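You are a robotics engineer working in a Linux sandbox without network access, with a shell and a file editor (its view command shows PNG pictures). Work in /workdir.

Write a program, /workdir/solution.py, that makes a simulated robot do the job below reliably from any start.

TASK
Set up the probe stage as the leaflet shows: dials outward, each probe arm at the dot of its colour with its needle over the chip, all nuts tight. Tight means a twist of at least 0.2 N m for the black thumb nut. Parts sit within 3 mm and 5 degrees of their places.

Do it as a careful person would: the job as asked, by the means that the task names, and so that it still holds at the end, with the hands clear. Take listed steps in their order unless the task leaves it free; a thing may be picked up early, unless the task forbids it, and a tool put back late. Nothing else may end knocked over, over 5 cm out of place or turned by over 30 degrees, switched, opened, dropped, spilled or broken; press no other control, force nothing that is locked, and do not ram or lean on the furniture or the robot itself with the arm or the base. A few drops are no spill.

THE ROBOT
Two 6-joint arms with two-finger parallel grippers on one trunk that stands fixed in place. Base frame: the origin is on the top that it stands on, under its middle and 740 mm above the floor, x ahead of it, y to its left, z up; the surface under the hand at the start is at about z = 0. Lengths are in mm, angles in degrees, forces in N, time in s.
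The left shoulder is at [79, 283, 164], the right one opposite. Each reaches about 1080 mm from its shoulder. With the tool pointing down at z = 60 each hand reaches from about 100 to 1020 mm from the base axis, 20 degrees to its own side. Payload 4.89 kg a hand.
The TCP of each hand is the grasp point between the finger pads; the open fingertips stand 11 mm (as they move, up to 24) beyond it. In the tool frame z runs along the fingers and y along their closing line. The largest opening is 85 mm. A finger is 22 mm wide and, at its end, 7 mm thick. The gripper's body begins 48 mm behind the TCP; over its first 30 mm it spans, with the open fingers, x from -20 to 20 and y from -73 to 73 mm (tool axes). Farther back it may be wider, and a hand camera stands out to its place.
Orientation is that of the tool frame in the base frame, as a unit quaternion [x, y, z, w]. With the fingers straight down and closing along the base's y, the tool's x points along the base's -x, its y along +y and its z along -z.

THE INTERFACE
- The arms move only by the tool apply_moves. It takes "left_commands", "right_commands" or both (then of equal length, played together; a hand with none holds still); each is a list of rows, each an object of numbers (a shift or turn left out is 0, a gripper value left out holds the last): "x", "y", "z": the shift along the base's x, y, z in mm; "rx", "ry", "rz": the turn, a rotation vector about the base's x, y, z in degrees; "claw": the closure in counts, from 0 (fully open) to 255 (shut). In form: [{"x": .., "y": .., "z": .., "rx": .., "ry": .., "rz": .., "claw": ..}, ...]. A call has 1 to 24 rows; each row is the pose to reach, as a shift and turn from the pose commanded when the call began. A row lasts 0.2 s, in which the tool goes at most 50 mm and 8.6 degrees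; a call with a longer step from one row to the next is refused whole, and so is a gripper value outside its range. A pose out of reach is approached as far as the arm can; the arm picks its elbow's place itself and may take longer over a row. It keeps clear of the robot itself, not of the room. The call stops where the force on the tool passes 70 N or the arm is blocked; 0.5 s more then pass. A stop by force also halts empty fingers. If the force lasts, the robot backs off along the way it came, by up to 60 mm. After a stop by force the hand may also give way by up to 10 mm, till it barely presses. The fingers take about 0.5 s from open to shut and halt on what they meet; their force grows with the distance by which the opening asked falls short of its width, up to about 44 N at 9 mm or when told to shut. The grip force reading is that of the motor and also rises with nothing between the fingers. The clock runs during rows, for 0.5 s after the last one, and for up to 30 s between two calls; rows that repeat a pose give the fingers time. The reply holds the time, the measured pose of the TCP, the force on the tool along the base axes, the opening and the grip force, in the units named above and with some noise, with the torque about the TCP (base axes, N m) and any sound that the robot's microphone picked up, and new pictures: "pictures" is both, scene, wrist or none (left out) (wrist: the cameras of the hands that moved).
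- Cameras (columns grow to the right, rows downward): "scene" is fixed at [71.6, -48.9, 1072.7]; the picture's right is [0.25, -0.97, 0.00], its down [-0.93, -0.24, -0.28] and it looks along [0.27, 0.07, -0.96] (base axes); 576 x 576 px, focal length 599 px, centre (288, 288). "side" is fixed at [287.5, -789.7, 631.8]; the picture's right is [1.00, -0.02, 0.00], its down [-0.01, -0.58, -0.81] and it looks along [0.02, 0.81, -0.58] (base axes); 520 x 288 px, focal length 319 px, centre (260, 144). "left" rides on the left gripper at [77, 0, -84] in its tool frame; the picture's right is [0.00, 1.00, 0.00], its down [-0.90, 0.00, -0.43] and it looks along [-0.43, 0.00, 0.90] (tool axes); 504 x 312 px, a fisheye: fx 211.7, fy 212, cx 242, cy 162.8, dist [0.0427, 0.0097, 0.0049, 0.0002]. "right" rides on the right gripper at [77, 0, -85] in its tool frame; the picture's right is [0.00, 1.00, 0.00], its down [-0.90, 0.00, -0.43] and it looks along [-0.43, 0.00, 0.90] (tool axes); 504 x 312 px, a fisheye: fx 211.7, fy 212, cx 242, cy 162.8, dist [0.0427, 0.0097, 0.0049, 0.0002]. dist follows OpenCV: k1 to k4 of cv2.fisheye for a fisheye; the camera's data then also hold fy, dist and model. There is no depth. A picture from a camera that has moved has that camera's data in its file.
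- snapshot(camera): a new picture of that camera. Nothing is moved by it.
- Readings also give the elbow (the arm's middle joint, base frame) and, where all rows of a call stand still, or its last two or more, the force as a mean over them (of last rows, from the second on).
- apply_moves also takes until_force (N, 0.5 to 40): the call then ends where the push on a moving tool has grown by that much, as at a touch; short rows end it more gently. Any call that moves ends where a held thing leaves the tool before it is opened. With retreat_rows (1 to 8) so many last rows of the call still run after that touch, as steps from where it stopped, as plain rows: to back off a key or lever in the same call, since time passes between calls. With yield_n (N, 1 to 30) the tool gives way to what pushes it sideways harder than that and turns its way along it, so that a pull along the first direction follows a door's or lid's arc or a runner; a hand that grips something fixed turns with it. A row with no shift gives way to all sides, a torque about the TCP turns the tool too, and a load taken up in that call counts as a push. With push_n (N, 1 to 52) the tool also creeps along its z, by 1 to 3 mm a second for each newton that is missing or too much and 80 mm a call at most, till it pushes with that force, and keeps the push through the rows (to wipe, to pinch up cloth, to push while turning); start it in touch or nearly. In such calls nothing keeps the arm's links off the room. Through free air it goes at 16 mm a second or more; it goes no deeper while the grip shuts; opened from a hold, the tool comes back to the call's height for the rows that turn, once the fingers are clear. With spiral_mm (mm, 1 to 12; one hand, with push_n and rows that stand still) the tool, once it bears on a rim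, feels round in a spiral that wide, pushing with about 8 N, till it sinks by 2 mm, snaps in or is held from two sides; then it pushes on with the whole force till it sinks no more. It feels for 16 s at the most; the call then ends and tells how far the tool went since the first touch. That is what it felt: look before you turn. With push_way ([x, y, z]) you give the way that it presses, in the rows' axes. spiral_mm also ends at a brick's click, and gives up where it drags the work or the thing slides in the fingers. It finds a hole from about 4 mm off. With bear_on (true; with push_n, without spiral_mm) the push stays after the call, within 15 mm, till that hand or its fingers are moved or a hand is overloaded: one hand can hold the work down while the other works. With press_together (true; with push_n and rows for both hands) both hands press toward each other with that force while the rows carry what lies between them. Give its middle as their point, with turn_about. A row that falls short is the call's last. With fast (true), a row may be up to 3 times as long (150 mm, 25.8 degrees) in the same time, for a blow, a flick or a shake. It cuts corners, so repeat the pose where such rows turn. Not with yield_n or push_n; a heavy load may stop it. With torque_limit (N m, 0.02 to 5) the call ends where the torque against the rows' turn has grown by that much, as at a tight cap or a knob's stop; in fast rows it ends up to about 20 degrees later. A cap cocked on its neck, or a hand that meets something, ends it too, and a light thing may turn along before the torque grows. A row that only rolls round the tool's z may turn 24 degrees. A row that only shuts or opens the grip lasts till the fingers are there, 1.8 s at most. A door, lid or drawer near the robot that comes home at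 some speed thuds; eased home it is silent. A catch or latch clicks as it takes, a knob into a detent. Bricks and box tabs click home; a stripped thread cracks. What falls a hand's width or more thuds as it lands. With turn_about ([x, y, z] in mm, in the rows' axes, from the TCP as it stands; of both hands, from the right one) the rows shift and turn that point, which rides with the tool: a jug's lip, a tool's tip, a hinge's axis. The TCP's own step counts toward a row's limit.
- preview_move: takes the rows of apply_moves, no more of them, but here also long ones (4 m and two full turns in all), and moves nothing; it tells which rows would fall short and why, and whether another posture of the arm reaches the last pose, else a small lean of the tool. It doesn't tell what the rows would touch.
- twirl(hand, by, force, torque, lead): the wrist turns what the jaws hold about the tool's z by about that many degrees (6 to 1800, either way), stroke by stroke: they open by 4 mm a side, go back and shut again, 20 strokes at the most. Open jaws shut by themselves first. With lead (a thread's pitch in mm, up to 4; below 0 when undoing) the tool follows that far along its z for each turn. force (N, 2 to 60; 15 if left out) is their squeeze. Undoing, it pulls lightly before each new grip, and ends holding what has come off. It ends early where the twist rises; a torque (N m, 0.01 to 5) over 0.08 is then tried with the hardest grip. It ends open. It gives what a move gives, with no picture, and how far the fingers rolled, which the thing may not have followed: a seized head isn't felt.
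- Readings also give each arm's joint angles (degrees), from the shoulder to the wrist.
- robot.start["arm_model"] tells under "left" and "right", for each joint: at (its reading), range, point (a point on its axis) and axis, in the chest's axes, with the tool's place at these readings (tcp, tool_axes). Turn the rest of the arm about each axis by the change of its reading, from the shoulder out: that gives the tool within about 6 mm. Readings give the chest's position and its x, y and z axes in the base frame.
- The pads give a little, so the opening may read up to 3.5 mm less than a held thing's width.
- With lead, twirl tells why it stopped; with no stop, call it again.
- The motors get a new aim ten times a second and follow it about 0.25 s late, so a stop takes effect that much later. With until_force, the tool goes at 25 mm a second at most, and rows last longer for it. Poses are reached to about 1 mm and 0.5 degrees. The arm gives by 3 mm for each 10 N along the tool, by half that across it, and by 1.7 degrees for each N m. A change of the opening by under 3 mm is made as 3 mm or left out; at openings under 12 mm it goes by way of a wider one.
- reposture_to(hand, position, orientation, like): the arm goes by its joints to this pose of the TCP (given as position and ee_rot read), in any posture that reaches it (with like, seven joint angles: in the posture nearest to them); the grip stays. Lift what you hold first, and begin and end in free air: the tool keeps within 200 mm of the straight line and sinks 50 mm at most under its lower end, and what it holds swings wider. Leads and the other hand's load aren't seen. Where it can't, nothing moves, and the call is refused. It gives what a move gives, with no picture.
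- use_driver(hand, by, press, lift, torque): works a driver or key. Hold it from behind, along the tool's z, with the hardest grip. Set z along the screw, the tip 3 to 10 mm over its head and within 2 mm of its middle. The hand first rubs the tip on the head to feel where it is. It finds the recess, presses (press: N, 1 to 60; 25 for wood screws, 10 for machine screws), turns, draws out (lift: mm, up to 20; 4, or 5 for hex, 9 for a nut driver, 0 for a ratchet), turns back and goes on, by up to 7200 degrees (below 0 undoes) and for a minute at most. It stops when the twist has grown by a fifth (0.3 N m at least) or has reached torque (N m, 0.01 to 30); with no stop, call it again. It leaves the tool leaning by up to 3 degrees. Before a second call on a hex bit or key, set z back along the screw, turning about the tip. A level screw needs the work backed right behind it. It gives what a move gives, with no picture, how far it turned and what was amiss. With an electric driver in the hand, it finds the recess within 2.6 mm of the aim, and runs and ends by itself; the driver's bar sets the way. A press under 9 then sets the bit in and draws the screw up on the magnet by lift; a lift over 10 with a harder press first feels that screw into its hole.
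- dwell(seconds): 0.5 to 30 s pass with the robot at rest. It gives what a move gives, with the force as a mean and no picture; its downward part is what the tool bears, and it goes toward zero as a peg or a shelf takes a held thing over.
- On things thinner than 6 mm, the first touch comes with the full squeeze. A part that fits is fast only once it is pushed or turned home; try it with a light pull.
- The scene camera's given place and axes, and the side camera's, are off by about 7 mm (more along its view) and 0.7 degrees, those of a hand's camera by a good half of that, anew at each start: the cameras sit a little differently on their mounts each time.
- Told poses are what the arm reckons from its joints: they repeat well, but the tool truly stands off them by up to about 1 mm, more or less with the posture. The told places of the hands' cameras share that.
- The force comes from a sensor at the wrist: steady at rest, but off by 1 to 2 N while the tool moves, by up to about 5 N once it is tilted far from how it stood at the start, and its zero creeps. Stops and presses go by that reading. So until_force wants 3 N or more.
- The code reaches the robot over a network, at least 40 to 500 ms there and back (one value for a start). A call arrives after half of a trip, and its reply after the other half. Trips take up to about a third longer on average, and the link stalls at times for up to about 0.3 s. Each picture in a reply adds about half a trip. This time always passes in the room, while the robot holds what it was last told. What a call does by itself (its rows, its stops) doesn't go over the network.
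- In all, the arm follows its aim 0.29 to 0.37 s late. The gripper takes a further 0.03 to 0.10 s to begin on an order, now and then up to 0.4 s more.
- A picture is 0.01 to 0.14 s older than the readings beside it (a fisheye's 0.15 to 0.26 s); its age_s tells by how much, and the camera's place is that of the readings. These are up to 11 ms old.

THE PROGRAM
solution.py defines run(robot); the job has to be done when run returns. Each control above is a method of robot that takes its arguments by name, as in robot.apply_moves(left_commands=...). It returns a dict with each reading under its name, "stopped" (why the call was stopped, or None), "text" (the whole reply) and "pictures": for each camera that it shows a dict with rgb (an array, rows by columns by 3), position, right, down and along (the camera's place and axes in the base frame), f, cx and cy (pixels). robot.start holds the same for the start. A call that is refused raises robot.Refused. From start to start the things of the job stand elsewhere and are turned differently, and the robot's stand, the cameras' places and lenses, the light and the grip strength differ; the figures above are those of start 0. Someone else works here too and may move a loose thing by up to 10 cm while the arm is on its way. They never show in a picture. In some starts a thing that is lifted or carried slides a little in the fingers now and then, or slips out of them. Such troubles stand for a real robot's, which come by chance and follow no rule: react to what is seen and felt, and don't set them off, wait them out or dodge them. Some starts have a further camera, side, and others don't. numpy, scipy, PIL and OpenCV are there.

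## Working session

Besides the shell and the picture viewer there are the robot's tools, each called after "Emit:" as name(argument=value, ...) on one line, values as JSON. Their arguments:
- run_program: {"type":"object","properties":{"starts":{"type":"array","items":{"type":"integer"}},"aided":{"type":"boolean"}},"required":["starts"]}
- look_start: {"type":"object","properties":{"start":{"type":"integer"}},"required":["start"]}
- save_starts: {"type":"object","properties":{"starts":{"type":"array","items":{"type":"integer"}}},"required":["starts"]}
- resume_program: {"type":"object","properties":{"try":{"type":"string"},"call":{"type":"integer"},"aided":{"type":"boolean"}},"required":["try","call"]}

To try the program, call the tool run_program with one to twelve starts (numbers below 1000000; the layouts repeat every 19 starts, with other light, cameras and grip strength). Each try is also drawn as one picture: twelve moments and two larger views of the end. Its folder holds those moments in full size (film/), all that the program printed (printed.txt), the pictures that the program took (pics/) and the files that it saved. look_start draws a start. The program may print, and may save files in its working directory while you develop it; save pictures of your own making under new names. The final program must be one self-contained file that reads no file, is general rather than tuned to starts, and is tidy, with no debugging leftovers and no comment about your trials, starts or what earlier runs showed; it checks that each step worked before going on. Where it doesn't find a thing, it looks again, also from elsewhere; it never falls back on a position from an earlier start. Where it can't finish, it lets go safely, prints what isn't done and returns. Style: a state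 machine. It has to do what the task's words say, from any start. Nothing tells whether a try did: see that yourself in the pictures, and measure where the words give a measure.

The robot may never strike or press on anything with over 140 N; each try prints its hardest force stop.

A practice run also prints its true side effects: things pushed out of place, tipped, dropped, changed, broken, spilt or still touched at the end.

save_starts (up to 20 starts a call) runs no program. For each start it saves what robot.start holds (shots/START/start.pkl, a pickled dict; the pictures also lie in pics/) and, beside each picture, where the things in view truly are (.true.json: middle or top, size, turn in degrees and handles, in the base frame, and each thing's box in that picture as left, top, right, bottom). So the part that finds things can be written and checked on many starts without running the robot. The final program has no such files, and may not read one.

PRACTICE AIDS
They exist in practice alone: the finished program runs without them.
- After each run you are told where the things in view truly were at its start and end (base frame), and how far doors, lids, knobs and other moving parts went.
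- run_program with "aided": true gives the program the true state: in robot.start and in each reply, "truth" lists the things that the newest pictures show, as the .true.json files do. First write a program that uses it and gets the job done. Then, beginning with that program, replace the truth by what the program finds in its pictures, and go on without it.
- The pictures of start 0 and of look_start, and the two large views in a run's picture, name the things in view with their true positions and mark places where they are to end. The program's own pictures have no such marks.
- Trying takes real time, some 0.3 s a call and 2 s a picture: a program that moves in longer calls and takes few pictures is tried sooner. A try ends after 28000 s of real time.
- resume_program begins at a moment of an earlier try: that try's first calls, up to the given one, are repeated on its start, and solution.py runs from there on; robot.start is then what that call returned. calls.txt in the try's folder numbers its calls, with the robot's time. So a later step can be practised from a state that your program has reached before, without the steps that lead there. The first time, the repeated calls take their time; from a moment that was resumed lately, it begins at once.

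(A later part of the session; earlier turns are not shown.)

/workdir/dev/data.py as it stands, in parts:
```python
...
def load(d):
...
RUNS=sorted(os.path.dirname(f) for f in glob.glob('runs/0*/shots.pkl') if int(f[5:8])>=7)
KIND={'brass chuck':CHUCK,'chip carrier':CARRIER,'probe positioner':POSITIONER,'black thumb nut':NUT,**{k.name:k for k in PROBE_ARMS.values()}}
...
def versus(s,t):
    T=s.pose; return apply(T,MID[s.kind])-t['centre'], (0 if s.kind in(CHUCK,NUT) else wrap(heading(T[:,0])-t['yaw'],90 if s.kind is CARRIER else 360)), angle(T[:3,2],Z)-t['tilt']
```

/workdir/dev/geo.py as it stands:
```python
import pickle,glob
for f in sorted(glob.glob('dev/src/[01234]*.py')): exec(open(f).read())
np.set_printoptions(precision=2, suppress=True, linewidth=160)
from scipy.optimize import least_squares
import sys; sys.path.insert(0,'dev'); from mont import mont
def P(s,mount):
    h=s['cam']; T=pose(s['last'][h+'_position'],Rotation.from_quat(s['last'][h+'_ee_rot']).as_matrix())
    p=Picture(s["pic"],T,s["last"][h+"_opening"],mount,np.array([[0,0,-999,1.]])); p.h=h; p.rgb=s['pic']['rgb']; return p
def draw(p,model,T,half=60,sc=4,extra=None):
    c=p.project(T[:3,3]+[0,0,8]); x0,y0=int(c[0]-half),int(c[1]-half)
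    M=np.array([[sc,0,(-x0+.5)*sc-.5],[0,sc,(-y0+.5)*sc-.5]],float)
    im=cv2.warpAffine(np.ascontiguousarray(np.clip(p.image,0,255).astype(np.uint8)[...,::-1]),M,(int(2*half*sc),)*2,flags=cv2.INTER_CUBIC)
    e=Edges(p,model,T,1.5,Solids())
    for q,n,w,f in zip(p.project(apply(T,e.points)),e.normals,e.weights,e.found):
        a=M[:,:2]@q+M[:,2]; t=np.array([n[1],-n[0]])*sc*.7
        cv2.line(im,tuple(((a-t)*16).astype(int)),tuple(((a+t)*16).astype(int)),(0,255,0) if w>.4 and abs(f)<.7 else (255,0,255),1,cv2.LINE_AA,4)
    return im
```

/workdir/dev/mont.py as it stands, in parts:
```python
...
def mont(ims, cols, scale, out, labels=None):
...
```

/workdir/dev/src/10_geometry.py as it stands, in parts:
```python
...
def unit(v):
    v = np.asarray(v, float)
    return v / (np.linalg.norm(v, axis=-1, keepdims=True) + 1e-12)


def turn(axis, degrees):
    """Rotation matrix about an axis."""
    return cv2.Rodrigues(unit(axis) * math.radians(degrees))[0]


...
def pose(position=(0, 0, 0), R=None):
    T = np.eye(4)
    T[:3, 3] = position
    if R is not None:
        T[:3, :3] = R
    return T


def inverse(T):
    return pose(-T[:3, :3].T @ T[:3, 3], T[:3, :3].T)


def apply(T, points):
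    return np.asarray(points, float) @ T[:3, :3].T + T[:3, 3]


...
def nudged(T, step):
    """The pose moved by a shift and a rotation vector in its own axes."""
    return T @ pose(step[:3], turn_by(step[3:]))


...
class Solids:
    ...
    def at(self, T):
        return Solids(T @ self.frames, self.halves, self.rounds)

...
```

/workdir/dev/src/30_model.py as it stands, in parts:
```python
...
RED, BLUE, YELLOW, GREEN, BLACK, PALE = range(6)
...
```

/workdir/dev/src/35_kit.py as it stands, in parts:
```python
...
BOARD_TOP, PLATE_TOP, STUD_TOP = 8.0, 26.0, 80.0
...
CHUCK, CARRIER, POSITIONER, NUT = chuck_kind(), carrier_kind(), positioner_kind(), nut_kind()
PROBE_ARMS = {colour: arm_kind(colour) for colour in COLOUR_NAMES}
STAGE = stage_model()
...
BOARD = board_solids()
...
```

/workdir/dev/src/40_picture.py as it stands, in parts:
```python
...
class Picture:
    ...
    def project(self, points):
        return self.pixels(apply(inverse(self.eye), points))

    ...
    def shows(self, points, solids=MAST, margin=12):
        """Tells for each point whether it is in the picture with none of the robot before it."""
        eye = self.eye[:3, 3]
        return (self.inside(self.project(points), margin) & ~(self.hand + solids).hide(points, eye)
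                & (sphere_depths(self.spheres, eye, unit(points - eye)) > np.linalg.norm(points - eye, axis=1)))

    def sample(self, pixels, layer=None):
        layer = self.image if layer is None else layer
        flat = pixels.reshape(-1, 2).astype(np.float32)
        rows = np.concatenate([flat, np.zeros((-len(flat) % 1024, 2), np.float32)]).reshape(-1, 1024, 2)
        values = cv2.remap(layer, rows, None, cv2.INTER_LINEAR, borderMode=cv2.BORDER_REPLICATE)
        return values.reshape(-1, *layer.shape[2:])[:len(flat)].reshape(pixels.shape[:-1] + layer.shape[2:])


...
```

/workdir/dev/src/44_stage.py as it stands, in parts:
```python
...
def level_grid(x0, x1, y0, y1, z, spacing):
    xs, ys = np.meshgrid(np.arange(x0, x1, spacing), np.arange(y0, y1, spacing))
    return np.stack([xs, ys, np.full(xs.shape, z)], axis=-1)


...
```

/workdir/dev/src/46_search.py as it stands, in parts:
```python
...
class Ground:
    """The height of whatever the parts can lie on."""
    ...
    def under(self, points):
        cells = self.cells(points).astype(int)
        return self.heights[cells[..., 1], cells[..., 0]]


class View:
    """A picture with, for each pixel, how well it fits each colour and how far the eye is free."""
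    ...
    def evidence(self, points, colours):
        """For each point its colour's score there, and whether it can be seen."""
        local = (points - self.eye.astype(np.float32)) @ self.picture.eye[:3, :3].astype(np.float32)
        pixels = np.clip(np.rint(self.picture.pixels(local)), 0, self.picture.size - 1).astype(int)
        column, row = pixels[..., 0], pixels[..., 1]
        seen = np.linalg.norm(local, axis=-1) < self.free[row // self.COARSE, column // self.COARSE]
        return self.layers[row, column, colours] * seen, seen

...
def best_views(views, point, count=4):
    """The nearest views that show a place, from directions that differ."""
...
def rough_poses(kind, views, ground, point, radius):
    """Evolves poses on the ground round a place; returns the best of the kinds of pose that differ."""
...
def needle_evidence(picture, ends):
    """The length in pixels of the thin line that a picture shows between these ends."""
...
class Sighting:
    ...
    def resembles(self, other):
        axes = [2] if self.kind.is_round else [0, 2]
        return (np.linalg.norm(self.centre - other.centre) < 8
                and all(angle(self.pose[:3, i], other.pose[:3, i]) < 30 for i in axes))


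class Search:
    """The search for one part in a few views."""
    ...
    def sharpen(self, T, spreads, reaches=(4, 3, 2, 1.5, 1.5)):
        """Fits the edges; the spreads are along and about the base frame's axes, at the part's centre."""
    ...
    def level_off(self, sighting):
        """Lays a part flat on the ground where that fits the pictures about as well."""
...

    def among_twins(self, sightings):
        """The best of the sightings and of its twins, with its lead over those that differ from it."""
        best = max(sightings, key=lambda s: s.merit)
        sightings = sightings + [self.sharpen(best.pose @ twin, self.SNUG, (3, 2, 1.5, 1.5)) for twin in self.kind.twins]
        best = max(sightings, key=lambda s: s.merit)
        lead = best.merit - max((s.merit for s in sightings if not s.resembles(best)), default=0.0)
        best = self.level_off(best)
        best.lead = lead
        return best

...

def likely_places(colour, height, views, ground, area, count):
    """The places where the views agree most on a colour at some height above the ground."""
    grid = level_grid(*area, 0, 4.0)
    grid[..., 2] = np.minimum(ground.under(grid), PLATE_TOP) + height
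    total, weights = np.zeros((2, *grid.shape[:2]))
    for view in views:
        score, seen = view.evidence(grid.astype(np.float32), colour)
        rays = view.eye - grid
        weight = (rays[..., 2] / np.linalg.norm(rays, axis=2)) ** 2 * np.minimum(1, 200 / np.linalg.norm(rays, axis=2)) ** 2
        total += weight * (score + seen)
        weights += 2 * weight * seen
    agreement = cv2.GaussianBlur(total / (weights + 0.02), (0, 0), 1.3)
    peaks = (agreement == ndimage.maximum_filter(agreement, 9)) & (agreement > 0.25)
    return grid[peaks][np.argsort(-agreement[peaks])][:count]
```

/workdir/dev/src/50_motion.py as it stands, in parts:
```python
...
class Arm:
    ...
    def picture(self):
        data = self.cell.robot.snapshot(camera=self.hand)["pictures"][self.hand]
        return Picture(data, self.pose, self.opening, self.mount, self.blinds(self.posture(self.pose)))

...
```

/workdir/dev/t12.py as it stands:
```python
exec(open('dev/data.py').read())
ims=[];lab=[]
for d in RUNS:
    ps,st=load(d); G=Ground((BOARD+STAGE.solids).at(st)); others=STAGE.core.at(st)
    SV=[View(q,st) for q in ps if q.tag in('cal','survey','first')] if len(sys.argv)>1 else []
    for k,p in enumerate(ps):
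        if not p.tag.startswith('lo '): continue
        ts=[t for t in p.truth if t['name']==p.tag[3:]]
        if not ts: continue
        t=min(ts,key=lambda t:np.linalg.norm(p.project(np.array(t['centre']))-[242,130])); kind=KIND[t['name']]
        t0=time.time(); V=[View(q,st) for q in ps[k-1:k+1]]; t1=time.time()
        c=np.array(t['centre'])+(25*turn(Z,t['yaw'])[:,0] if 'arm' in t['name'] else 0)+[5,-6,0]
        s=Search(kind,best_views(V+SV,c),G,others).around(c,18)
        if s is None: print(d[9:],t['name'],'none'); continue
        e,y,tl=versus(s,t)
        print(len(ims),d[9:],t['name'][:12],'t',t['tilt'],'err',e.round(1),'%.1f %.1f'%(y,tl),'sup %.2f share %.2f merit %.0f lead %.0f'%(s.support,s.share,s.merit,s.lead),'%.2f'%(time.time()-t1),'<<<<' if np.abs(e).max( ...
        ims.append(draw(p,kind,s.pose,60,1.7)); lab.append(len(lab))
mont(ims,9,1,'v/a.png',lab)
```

View /workdir/v/a.png

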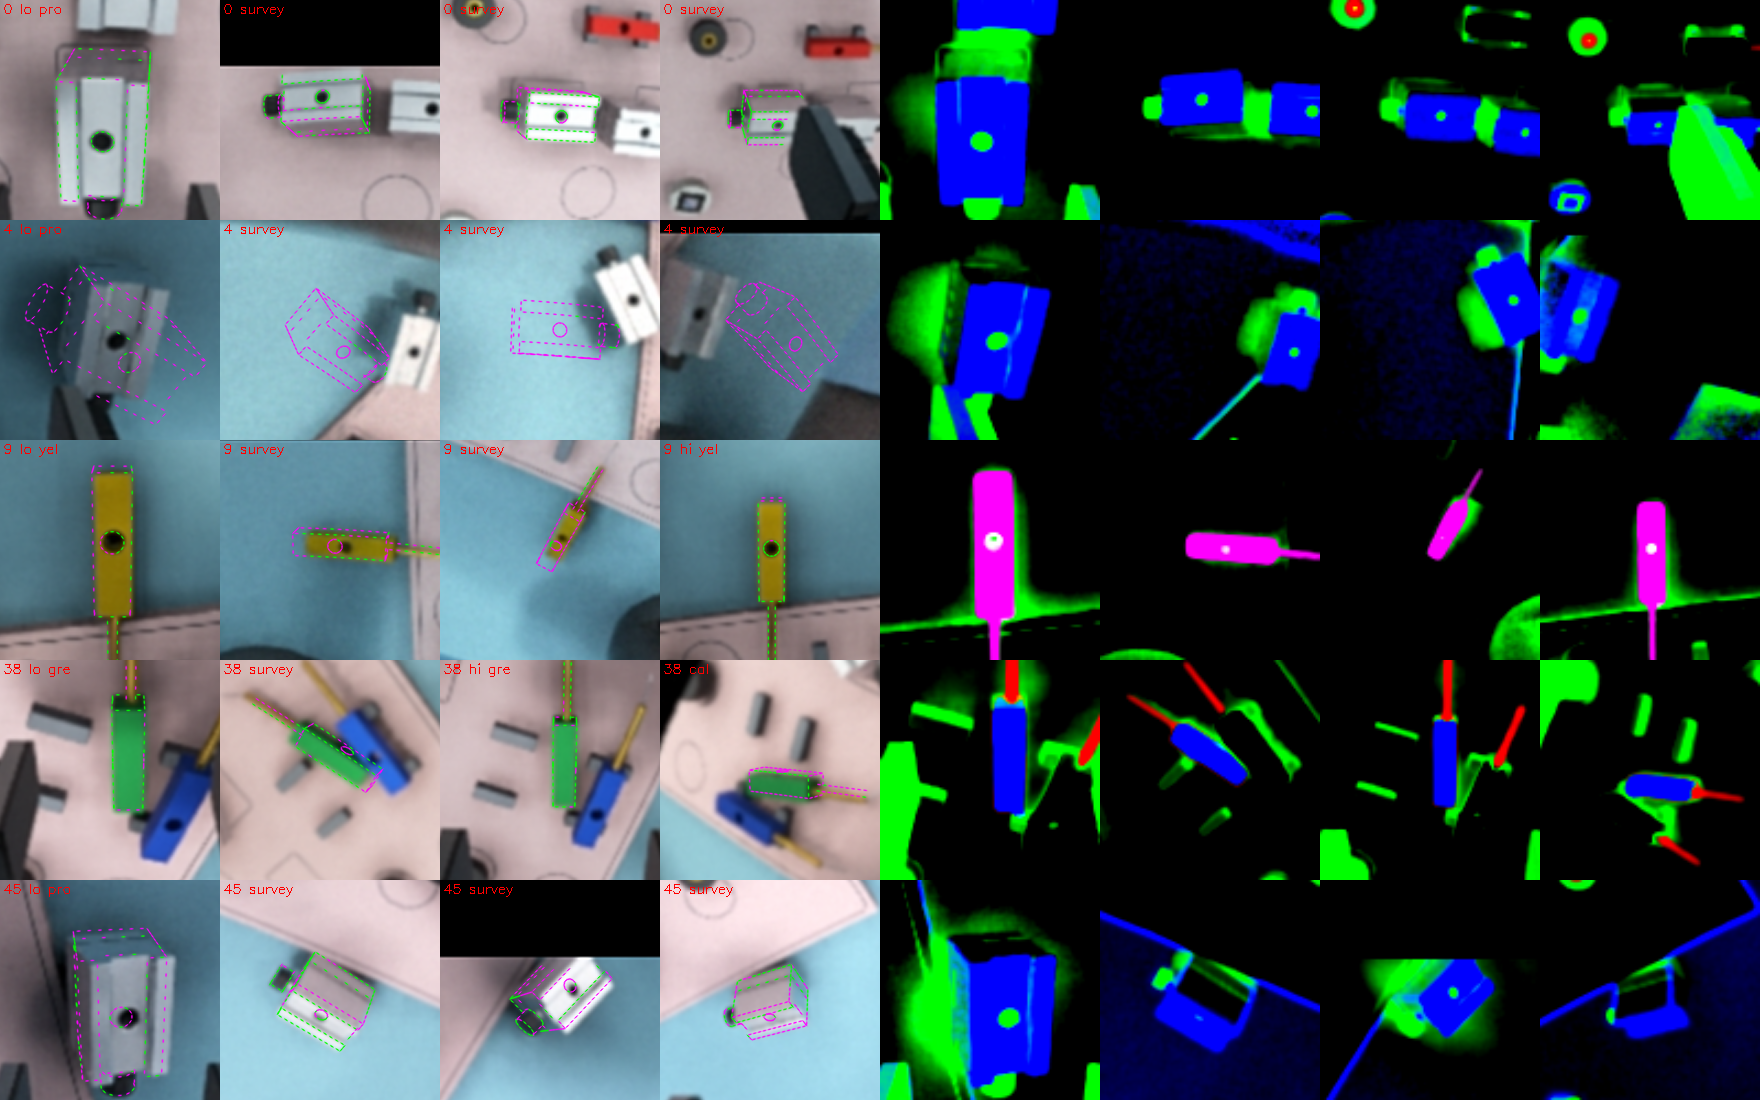

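```bash
cd /workdir; python - <<'E'
def sub(f,a,b,n=1):
    s=open(f).read(); assert a in s,(f,a); open(f,'w').write(s.replace(a,b,n))
f='dev/src/46_search.py'
s=open(f).read()
a=s.index('    def among_twins'); b=s.index('def likely_places')
new='''    def shaken(self, sighting):
        """The best of the fits that start a little off a sighting."""
        for axis, side in itertools.product(range(4), (1, -1)):
            middle = pose(sighting.centre)
            step = np.zeros(6)
            if axis < 2:
                step[3:] = 10 * side * sighting.pose[:3, np.argsort(np.abs(sighting.pose[2, :3]))[axis]]
            else:
                step[:3] = 4.5 * side * (unit(self.views[0].eye - sighting.centre), Z)[axis - 2]
            trial = self.sharpen(nudged(middle, step) @ inverse(middle) @ sighting.pose, self.LOOSE, (3, 2.5, 2, 1.5))
            sighting = max(sighting, trial, key=lambda s: s.merit)
        return sighting

    def among_twins(self, sightings):
        """The best of the sightings and of its twins, with its lead over those that differ from it."""
        best = self.shaken(max(sightings, key=lambda s: s.merit))
        sightings = sightings + [best]
        sightings += [self.sharpen(best.pose @ twin, self.SNUG, (3, 2, 1.5, 1.5)) for twin in self.kind.twins]
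        first, best = best, max(sightings, key=lambda s: s.merit)
        if best is not first:
            best = self.shaken(best)
        lead = best.merit - max((s.merit for s in sightings if not s.resembles(best)), default=0.0)
        best = self.level_off(best)
        best.lead = lead
        return best

    def around(self, point, radius, hints=()):
        """The best sighting round a place, or None; the hints are poses worth trying."""
        if not self.views:
            return None
        guesses = rough_poses(self.kind, self.views, self.ground, point, radius)
        poses = [T for score, T in guesses[:4] if score > max(0.03, 0.6 * guesses[0][0])] + list(hints)
        return self.among_twins([self.sharpen(T, self.LOOSE) for T in poses]) if poses else None


'''
open(f,'w').write(s[:a]+new+s[b:])
E
python dev/t12.py 1 | grep -E "<<<|arm|probe a|probe  |w probe|none"
```

```text
1 start6 red probe ar t 0 err [-0.   0.4 -1.3] 0.1 0.0 sup 0.80 share 0.51 merit 579 lead 33 0.46 
2 start6 yellow probe t 0 err [ 0.4  0.2 -1.5] -0.2 0.0 sup 0.76 share 0.53 merit 543 lead 52 0.49 
start6 probe positioner none
8 start8 yellow probe t 6 err [-0.9  0.7 -2.1] -0.0 1.5 sup 0.62 share 0.54 merit 467 lead 43 0.47 
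9 start8 red probe ar t 15 err [-0.5  0.  -2.1] 0.1 1.8 sup 0.63 share 0.67 merit 519 lead 68 0.74 
10 start8 blue probe a t 90 err [-0.9  0.8 -0.4] 0.3 0.0 sup 0.75 share 0.59 merit 466 lead 142 0.61 
11 start8 green probe  t 0 err [-0.6  0.1 -0.9] 0.6 0.0 sup 0.74 share 0.52 merit 556 lead 21 0.62 
13 start8 black thumb  t 53 err [-0.8  0.6 -1.1] 0.0 -4.1 sup 0.73 share 0.81 merit 346 lead 92 0.43 <<<<
16 start10 red probe ar t 90 err [ 0.6  0.6 -0.9] -0.7 -0.0 sup 0.73 share 0.76 merit 490 lead 119 0.46 
18 start10 blue probe a t 8 err [-0.4  0.5  1.3] 0.3 -4.1 sup 0.53 share 0.52 merit 382 lead 95 0.49 <<<<
19 start10 green probe  t 15 err [-1.1 -0.1 -1.4] -0.3 -0.1 sup 0.65 share 0.64 merit 524 lead 72 0.52 
23 start12 red probe ar t 6 err [-1.2 -0.9 -0.4] 0.3 -0.0 sup 0.74 share 0.60 merit 595 lead 58 0.51 
27 start12 blue probe a t 90 err [-0.4 -0.9  0.1] -0.3 0.6 sup 0.69 share 0.74 merit 429 lead 77 0.52 
28 start12 green probe  t 1 err [ 0.3 -0.8 -1.8] 0.4 -1.0 sup 0.76 share 0.58 merit 601 lead 25 0.52 
37 start2 green probe  t 90 err [-1.1  4.2 -5.4] -0.9 0.0 sup 0.59 share 0.52 merit 335 lead 107 0.75 <<<<
40 start3 red probe ar t 7 err [ 0.   0.1 -1.3] -0.7 -0.8 sup 0.70 share 0.57 merit 492 lead 13 0.45 
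42 start3 blue probe a t 6 err [ 0.3 -0.2 -1.3] -0.1 -0.5 sup 0.67 share 0.53 merit 501 lead 54 0.44 
```

```bash
cd /workdir; cat > dev/t14.py <<'E'
exec(open('dev/data.py').read())
for d in RUNS:
    ps,st=load(d); G=Ground((BOARD+STAGE.solids).at(st)); others=STAGE.core.at(st); SV=None
    for k,p in enumerate(ps):
        if not (p.tag.startswith('lo ') and 'arm' in p.tag): continue
        ts=[t for t in p.truth if t['name']==p.tag[3:]]
        SV=SV or [View(q,st) for q in ps if q.tag in('cal','survey','first')]
        t=ts[0]; kind=KIND[t['name']]
        V=[View(q,st) for q in ps[k-1:k+1]]
        c=np.array(t['centre'])+(25*turn(Z,t['yaw'])[:,0])+[5,-6,0]
        S=Search(kind,best_views(V+SV,c),G,others); s=S.around(c,18)
        print(d[9:],t['name'],t['tilt'],[v.picture.tag[:3] for v in S.views])
        for tw in [np.eye(4)]+kind.twins:
            q=S.sharpen(s.pose@tw,S.SNUG,(3,2,1.5,1.5))
            print('    %.0f %.2f'%(q.merit,q.support),np.array([needle_evidence(v.picture,apply(q.pose,kind.needle)) for v in S.views]).round(0),end='')
        print()
E
python dev/t14.py
```

```text
start6 red probe arm 0 ['lo ', 'sur', 'sur', 'hi ']
    575 0.79 [22.  0.  0. 14.]    398 0.74 [0. 0. 0. 0.]    551 0.79 [16.  2.  0. 12.]    408 0.73 [ 0.  0. 10.  0.]
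start6 yellow probe arm 0 ['lo ', 'sur', 'cal', 'sur']
    541 0.76 [22.  0. 13.  0.]    379 0.67 [ 0.  1. 10.  0.]    493 0.75 [16.  4.  1.  0.]    338 0.66 [0. 0. 1. 0.]
start8 yellow probe arm 6 ['lo ', 'sur', 'sur', 'hi ']
    466 0.62 [ 7. 12. 13.  8.]    256 0.56 [0. 0. 0. 0.]    423 0.63 [ 0. 12.  0. 14.]    276 0.58 [0. 0. 0. 0.]
start8 red probe arm 15 ['lo ', 'cal', 'hi ', 'sur']
    517 0.63 [10.  0. 10. 16.]    320 0.58 [0. 0. 0. 0.]    453 0.62 [ 0.  0. 15.  0.]    316 0.58 [0. 0. 0. 0.]
start8 blue probe arm 90 ['lo ', 'sur', 'cal', 'cal']
    471 0.75 [10.  5. 12. 12.]    306 0.60 [0. 0. 7. 0.]    338 0.70 [0. 0. 0. 0.]    309 0.61 [0. 7. 0. 0.]
start8 green probe arm 0 ['lo ', 'cal', 'sur', 'cal']
    568 0.76 [22.  0. 10.  0.]    351 0.68 [0. 0. 0. 0.]    552 0.79 [17.  0.  0.  0.]    406 0.72 [ 0.  0. 12.  0.]
start10 red probe arm 90 ['lo ', 'sur', 'cal', 'hi ']
    479 0.72 [16.  0.  5.  5.]    318 0.56 [0. 0. 6. 0.]    378 0.68 [0. 0. 0. 0.]    307 0.57 [0. 0. 0. 0.]
start10 blue probe arm 8 ['lo ', 'sur', 'cal', 'cal']
    362 0.51 [20.  5. 11. 10.]    225 0.51 [0. 0. 0. 0.]    286 0.52 [17.  0.  0.  0.]    239 0.51 [ 0.  0. 11.  5.]
start10 green probe arm 15 ['lo ', 'cal', 'sur', 'hi ']
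    507 0.64 [ 9.  0. 12.  8.]    347 0.59 [19.  0.  0.  0.]    452 0.64 [0. 0. 0. 9.]    374 0.62 [ 0.  0. 12.  0.]
start12 red probe arm 6 ['lo ', 'sur', 'sur', 'sur']
    583 0.73 [24.  7.  0.  0.]    420 0.69 [0. 0. 0. 0.]    537 0.72 [15.  0.  0.  0.]    396 0.67 [0. 0. 0. 0.]
start12 blue probe arm 90 ['lo ', 'sur', 'sur', 'sur']
    423 0.69 [13.  0.  0.  5.]    294 0.53 [6. 0. 0. 7.]    352 0.63 [ 2.  0.  0. 10.]    294 0.52 [19.  0.  0.  0.]
start12 green probe arm 1 ['lo ', 'cal', 'cal', 'sur']
    597 0.76 [22.  6.  0.  7.]    372 0.65 [ 0.  0.  0. 12.]    580 0.78 [16.  0.  0.  7.]    368 0.67 [0. 0. 0. 3.]
start2 green probe arm 90 ['lo ', 'sur', 'hi ', 'cal']
    335 0.59 [22. 11.  0.  0.]    204 0.49 [0. 8. 1. 0.]    275 0.60 [0. 4. 0. 0.]    226 0.51 [ 0. 13.  4.  0.]
start3 red probe arm 7 ['lo ', 'sur', 'cal', 'sur']
    487 0.70 [20.  0.  8.  0.]    354 0.69 [0. 0. 0. 0.]    479 0.71 [17.  0. 10.  6.]    340 0.67 [0. 0. 1. 3.]
start3 blue probe arm 6 ['lo ', 'sur', 'sur', 'sur']
    496 0.67 [ 7. 10. 14.  0.]    404 0.69 [ 0.  0.  0. 11.]    447 0.67 [ 0. 14.  2.  1.]    331 0.64 [0. 0. 0. 0.]
```

```bash
cd /workdir; cat > dev/t15.py <<'E'
exec(open('dev/data.py').read())
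def things(ps):
    out=[]
    for p in ps:
        for t in p.truth or []:
            if t['name'] in KIND and not any(u['name']==t['name'] and np.linalg.norm(np.subtract(u['centre'],t['centre']))<12 for u in out): out.append(t)
    return out
for d in RUNS:
    ps,st=load(d); G=Ground((BOARD+STAGE.solids).at(st)); others=STAGE.core.at(st)
    ps=[q for q in ps if q.tag in('cal','survey','first')]; V=[View(q,st) for q in ps]; TT=things(ps)
    print(d,len(TT),len(V)); y0=st[1,3]
    for kind,h,n in [(CHUCK,14,1),(CARRIER,13,1),(POSITIONER,32,4),*[(k,11,1) for k in PROBE_ARMS.values()],(NUT,12,4)]:
        t0=time.time(); row=[]
        for pl in likely_places(kind.colour,h,V,G,(-90,540,y0-500,y0+500),n*2+5):
            s=Search(kind,best_views(V,pl),G,others).around(pl,20)
            if s is None: row.append('-'); continue
            ts=[t for t in TT if KIND[t['name']] is kind and np.linalg.norm(versus(s,t)[0])<14]
            if ts:
                e,y,tl=versus(s,ts[0]); ts[0]['seen']=1
                row.append('[%.2f %.2f%s]'%(s.support,s.share,'' if np.abs(e).max()<3 and abs(y)<5 and abs(tl)<6 else ' E%.0f,%.0f,%.0f'%(np.abs(e).max(),y,tl)))
            else: row.append('%.2f/%.2f'%(s.support,s.share))
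        print('  ',kind.name[:8],' '.join(row))
    print('   MISSED',[(t['name'],t['centre']) for t in TT if 'seen' not in t])
E
time python dev/t15.py
```

```text
runs/007_start6 14 22
   chuck [0.60 0.85] 0.32/-0.20 - - - - -
   chip car 0.23/0.99 0.23/0.99 0.25/0.99 0.19/0.99 0.24/0.99 0.37/0.62 0.33/0.61
   position 0.24/0.63 0.22/0.74 0.17/0.78 0.16/0.85 0.19/0.77 0.21/0.91 [0.52 0.79] 0.26/0.78 [0.62 0.84] [0.64 0.85] [0.57 0.81] [0.68 0.87] [0.49 0.84]
   red prob [0.71 0.41] -
   blue pro [0.55 0.34] -
   yellow p 0.15/0.48 [0.70 0.47] 0.62/0.71 - - - -
   green pr [0.64 0.33] -
   thumb nu [0.71 0.79] [0.60 0.66] 0.16/0.52 [0.73 0.70] 0.08/0.34 0.18/0.41 [0.75 0.64] 0.34/0.18 0.24/0.26 0.31/0.88 0.20/0.43 0.29/0.33 0.24/0.56
   MISSED [('chip carrier', [401.0, -248.0, 16.0])]
runs/007_start7 14 21
   chuck [0.64 0.80] - 0.30/0.25 - - - -
   chip car 0.27/0.99 0.32/0.93 0.23/0.99 0.33/0.86 0.34/0.84 0.35/0.85 0.29/0.88
   position 0.19/0.72 0.22/0.53 0.20/0.77 0.25/0.65 0.21/0.94 [0.56 0.83] [0.59 0.83] [0.59 0.83] [0.54 0.89] [0.56 0.83] [0.53 0.80 E3,-1,9] [0.58 0.88] 0.21/0.62
   red prob [0.70 0.41] -
   blue pro [0.81 0.29] -
   yellow p 0.25/0.54 [0.67 0.55] 0.86/0.32 - - - -
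   green pr [0.75 0.38] -
   thumb nu [0.64 0.75] [0.82 0.76] 0.16/0.60 [0.70 0.66] [0.79 0.72] 0.30/0.25 0.30/0.90 - 0.34/0.10 0.17/0.15 0.30/0.69 0.43/0.08 -
   MISSED [('chip carrier', [355.0, -431.0, 16.0])]
runs/007_start8 14 21
   chuck [0.63 0.85] - - - - - -
   chip car 0.30/0.97 0.20/0.90 0.29/0.95 0.24/0.92 0.25/0.94 0.32/0.82 0.32/0.92
   position [0.47 0.90] 0.25/0.78 [0.67 0.91] [0.68 0.91] 0.24/0.65 0.23/0.68 0.22/0.68 0.21/0.66 0.20/0.69 0.21/0.76 [0.50 0.78 E2,0,10] 0.21/0.46 [0.53 0.83]
   red prob [0.64 0.27] -
   blue pro [0.67 0.36] -
   yellow p 0.25/0.41 [0.55 0.39] 0.59/0.24 - - - -
   green pr [0.75 0.38] -
   thumb nu 0.34/0.42 [0.69 0.79] [0.72 0.66] 0.20/0.61 [0.74 0.67] 0.34/0.34 0.12/0.57 [0.70 0.73] - 0.20/0.35 0.19/0.45 0.37/0.07 0.11/0.21
   MISSED [('chip carrier', [378.0, -346.0, 16.0]), ('probe positioner', [26.0, 236.0, 17.0])]
runs/008_start10 14 22
   chuck [0.70 0.91] - - - - - -
   chip car 0.28/0.99 0.29/0.99 0.26/0.99 0.23/1.00 0.25/0.78 0.18/1.00 0.25/0.87
   position 0.25/0.73 0.21/0.85 0.16/0.85 0.24/0.65 0.23/0.64 0.19/0.82 0.22/0.55 0.21/0.72 0.22/0.73 [0.55 0.85] [0.60 0.88] [0.45 0.73] [0.52 0.83]
   red prob [0.72 0.64] -
   blue pro [0.69 0.43] -
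   yellow p 0.13/0.56 [0.75 0.29] 0.58/0.16 - - - -
   green pr [0.76 0.41] -
   thumb nu [0.56 0.79 E3,0,11] [0.64 0.77] [0.74 0.68] 0.16/0.51 0.18/0.44 [0.77 0.61] 0.31/0.58 0.36/0.18 0.27/0.28 0.16/0.39 0.12/-0.03 0.45/0.10 -
   MISSED [('chip carrier', [420.0, -323.0, 16.0])]
runs/008_start12 14 22
   chuck [0.63 0.63] 0.31/0.06 - - - - -
   chip car 0.32/1.00 0.26/1.00 0.24/1.00 0.25/0.98 0.32/0.88 0.27/0.85 0.35/0.64
   position 0.21/0.68 0.19/0.75 0.27/0.82 0.20/0.74 0.20/0.45 0.21/0.57 0.24/0.83 [0.65 0.89] [0.65 0.89] [0.60 0.88] [0.56 0.84] [0.66 0.94] [0.54 0.85]
   red prob [0.69 0.58] -
   blue pro [0.76 0.61] -
   yellow p 0.29/0.34 [0.76 0.60] 0.43/0.21 - - - -
   green pr [0.76 0.55] -
   thumb nu [0.72 0.71] 0.42/0.51 [0.75 0.69] [0.82 0.67] [0.81 0.61] 0.26/0.19 0.23/0.52 - 0.20/0.21 0.42/0.26 - 0.21/0.49 -
   MISSED [('chip carrier', [389.0, -336.0, 16.0])]
runs/008_start18 14 22
   chuck [0.58 0.67] [0.58 0.69] - - - - -
   chip car 0.18/0.97 0.21/0.99 0.24/0.72 0.25/0.80 0.21/0.94 0.23/0.96 0.38/0.76
   position 0.23/0.65 0.24/0.54 0.18/0.83 [0.58 0.85] [0.49 0.82] 0.23/0.68 [0.58 0.69] [0.52 0.83] 0.21/0.70 [0.65 0.83] 0.22/0.63 [0.54 0.69] 0.23/0.50
   red prob [0.64 0.38] -
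   blue pro [0.75 0.28] -
   yellow p 0.19/0.40 0.15/0.31 0.15/0.36 [0.72 0.49] 0.73/0.33 - -
   green pr [0.76 0.35] -
   thumb nu [0.63 0.69] [0.61 0.81] [0.76 0.66] [0.76 0.71] 0.15/0.70 0.36/0.18 0.12/0.02 0.14/0.32 0.16/0.08 - 0.47/-0.07 0.27/0.78 0.26/0.89
   MISSED [('chip carrier', [408.0, -324.0, 16.0])]
runs/008_start2 14 22
   chuck [0.50 0.53] - - - - - -
   chip car 0.24/1.00 0.23/0.97 0.21/0.99 0.18/0.96 0.27/0.87 0.31/0.84 0.27/0.84
   position 0.22/0.70 0.15/0.74 0.14/0.83 0.17/0.77 0.17/0.81 0.19/0.78 0.20/0.68 [0.57 0.92] [0.46 0.75] [0.47 0.81] 0.16/0.67 [0.58 0.87] [0.55 0.77]
   red prob [0.56 0.40] -
   blue pro [0.53 0.35] -
   yellow p 0.28/0.22 [0.64 0.57] 0.62/0.32 - - - -
   green pr [0.55 0.23 E2,-1,-6] -
   thumb nu 0.32/0.68 [0.68 0.81] 0.32/0.29 0.17/0.50 [0.62 0.72] [0.69 0.76] 0.27/0.95 0.27/0.19 0.18/0.34 [0.61 0.49] 0.14/0.39 0.11/0.01 0.34/0.11
   MISSED [('chip carrier', [380.0, -313.0, 16.0])]
runs/008_start3 14 22
   chuck [0.61 0.75] - - - - - -
   chip car 0.21/0.99 0.24/0.98 0.24/0.98 0.26/0.99 0.17/0.99 0.17/1.00 0.24/0.99
   position 0.23/0.86 0.17/0.82 0.21/0.74 0.17/0.86 0.20/0.83 [0.58 0.88] [0.57 0.78] [0.57 0.78] [0.58 0.89] 0.20/0.53 [0.57 0.89] [0.58 0.88] [0.52 0.86]
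   red prob [0.71 0.52] -
   blue pro [0.66 0.34] -
   yellow p 0.20/0.36 [0.67 0.35] 0.69/0.71 - - - -
   green pr [0.69 0.35] -
   thumb nu 0.29/0.23 0.28/0.38 [0.71 0.74] [0.67 0.77] [0.70 0.73] [0.72 0.54] 0.14/0.28 0.16/0.24 0.21/0.32 0.17/0.32 0.50/0.11 0.34/0.08 0.16/0.09
   MISSED [('chip carrier', [441.0, -303.0, 16.0])]
real	3m37.716s
user	4m47.979s
sys	0m1.789s
```

```bash
cd /workdir; cat > dev/t16.py <<'E'
exec(open('dev/data.py').read())
def amap(colour,height,views,ground,area):
    grid = level_grid(*area, 0, 3.0)
    grid[..., 2] = np.minimum(ground.under(grid), PLATE_TOP) + height
    total, weights = np.zeros((2, *grid.shape[:2]))
    for view in views:
        score, seen = view.evidence(grid.astype(np.float32), colour)
        rays = view.eye - grid
        weight = (rays[..., 2] / np.linalg.norm(rays, axis=2)) ** 2 * np.minimum(1, 200 / np.linalg.norm(rays, axis=2)) ** 2
        total += weight * (score + seen); weights += 2 * weight * seen
    return total/(weights+.02), weights
ims=[]
for d in RUNS[1:5]:
    ps,st=load(d); G=Ground((BOARD+STAGE.solids).at(st))
    ps=[q for q in ps if q.tag in('cal','survey','first')]; V=[View(q,st) for q in ps]; y0=st[1,3]; A=(-130,620,y0-560,y0+560)
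    for h in (13,32):
        a,w=amap(PALE,h,V,G,A); b,_=amap(BLACK,h,V,G,A)
        ims.append(np.ascontiguousarray((np.dstack([a,b,.5*(w<.15)]).transpose(1,0,2)[::-1,::-1]*255).astype(np.uint8)))
mont(ims,2,1.6,'v/a.png')
E
python dev/t16.py
```

```text
(no output)
```

View /workdir/v/a.png

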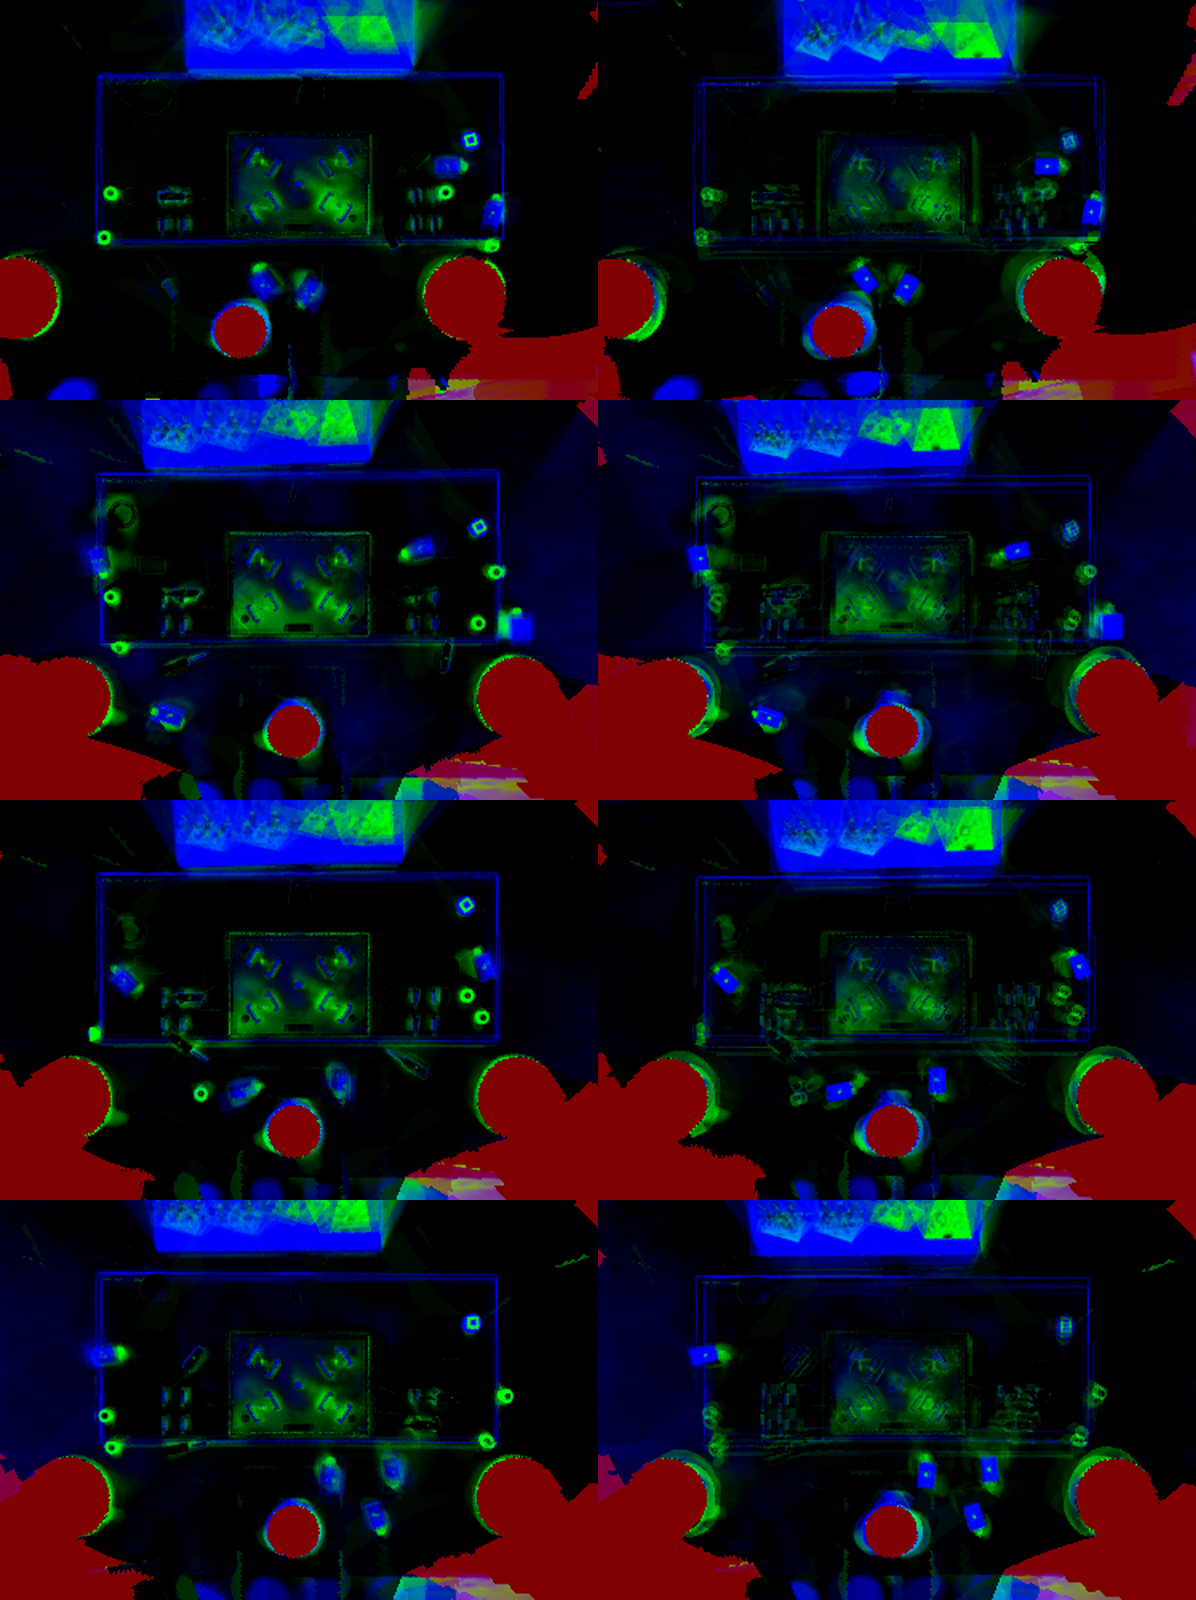

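```bash
cd /workdir; cat > dev/t17.py <<'E'
exec(open('dev/data.py').read())
ims=[];lab=[]
for d in RUNS:
    ps,st=load(d); G=Ground((BOARD+STAGE.solids).at(st)); others=STAGE.core.at(st)
    for k,p in enumerate(ps):
        for t in p.truth or []:
            if t['name']!='chip carrier': continue
            c=np.array(t['centre'],float)
            if np.linalg.norm(p.eye[:3,3]-c)>235 or not p.shows(c[None],margin=25)[0]: continue
            T=pose(c-[0,0,7.5],turn(Z,t['yaw']))
            s=Search(CARRIER,[View(p,st)],G,others).sharpen(T,(3,3,.3,.1,.1,3))
            g=level_grid(-13,13,-13,13,15,.125)
            im=p.sample(p.project(apply(s.pose,g)),p.rgb.astype(np.float32))
            ims.append(np.ascontiguousarray(im[::-1,:,::-1].astype(np.uint8))); lab.append('%.0f %.2f'%(np.linalg.norm(p.eye[:3,3]-c),s.support))
mont(ims,6,1.3,'v/a.png',lab)
E
python dev/t17.py; ls runs/00[2-4]*/pics | head -40
```

```text
runs/002_start0/pics:
000_left.json
000_left.png
000_right.json
000_right.png
000_scene.json
000_scene.png
000_side.json
000_side.png
005_right.json
005_right.png
007_right.json
007_right.png
009_right.json
009_right.png
012_right.json
012_right.png
015_right.json
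015_right.png
018_right.json
018_right.png
020_right.json
020_right.png
023_right.json
023_right.png
027_right.json
027_right.png
029_right.json
029_right.png
033_right.json
033_right.png
035_right.json
035_right.png
039_left.json
039_left.png
041_left.json
041_left.png
044_left.json
044_left.png
045_scene.json
```

View /workdir/v/a.png

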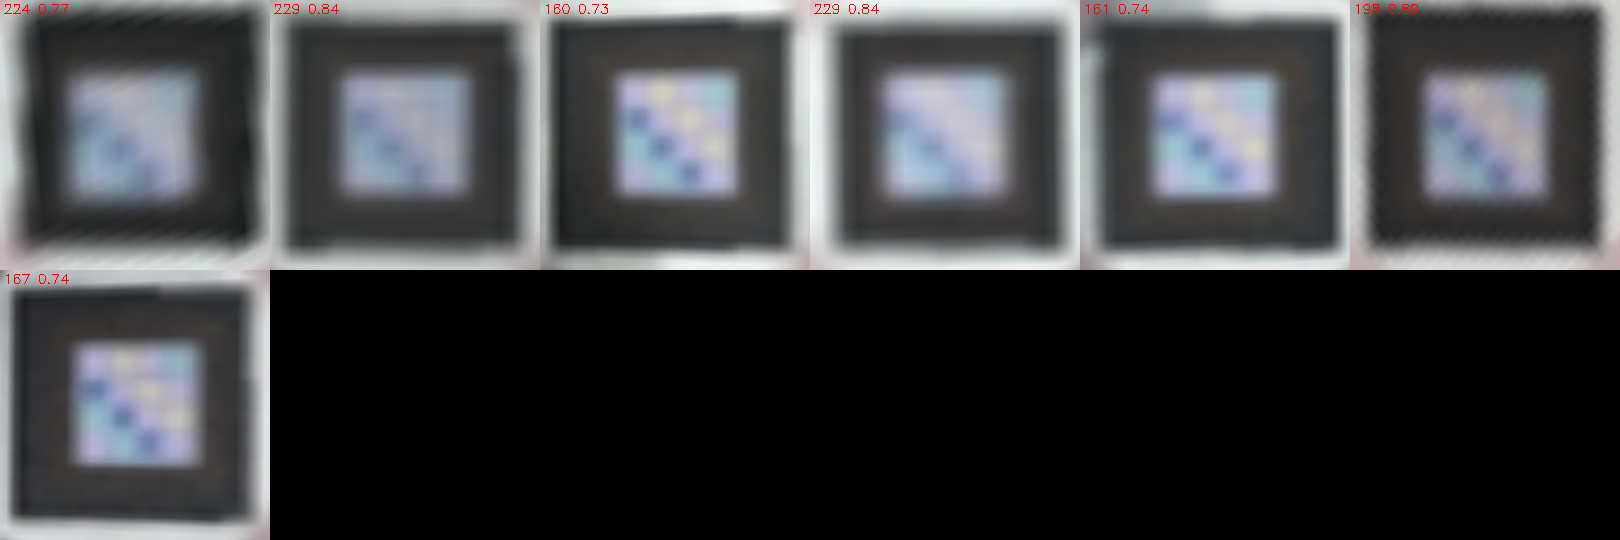

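```bash
cd /workdir; cat > /tmp/c.py <<'E'
import pickle,glob,re,collections
c=collections.Counter()
for f in glob.glob('runs/0*/log.pkl'):
    for e in pickle.load(open(f,'rb')): c[re.sub(r'[-\d.]+','#',e['text'])[:420]]+=1
for k,v in c.most_common(6): print(v,k,'\n')
E
python /tmp/c.py; head -12 runs/005_start1/calls.txt | cut -c1-200
```

```text
231 every row is in reach 

40 right hand would fall short: row # (row #: the arm would meet the robot's body; short by # mm and # degrees; no clear posture reaches the last pose from here; it does with the tool turned by [#, #, #] degrees about the base axes) 

8 right hand would fall short: row #, #, #, #, #, #, #, #, # (row #: joint # at its end (# is at the shoulder); short by # mm and # degrees; another posture of the arm reaches the last pose) 

8 left hand would fall short: row #, # (row #: the arm would meet the robot's body; short by # mm and # degrees; no clear posture reaches the last pose from here; it does with the tool turned by [#, #, #] degrees about the base axes) 

7 right hand would fall short: row #, #, #, #, #, #, # (row #: joint # at its end (# is at the shoulder); short by # mm and # degrees; another posture of the arm reaches the last pose) 

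4 left hand would fall short: row #, #, #, # (row #: the arm would meet the robot's body; short by # mm and # degrees; no clear posture reaches the last pose from here; it does with the tool turned by [#, #, #] degrees about the base axes) 

1 1.8 s apply_moves
2 4.1 s apply_moves
3 5.6 s apply_moves
4 7.1 s apply_moves
5 8.4 s apply_moves
6 9.7 s apply_moves
7 11.0 s apply_moves
8 12.3 s apply_moves
9 13.7 s apply_moves
10 15.0 s apply_moves
11 16.3 s apply_moves
12 18.0 s apply_moves
```

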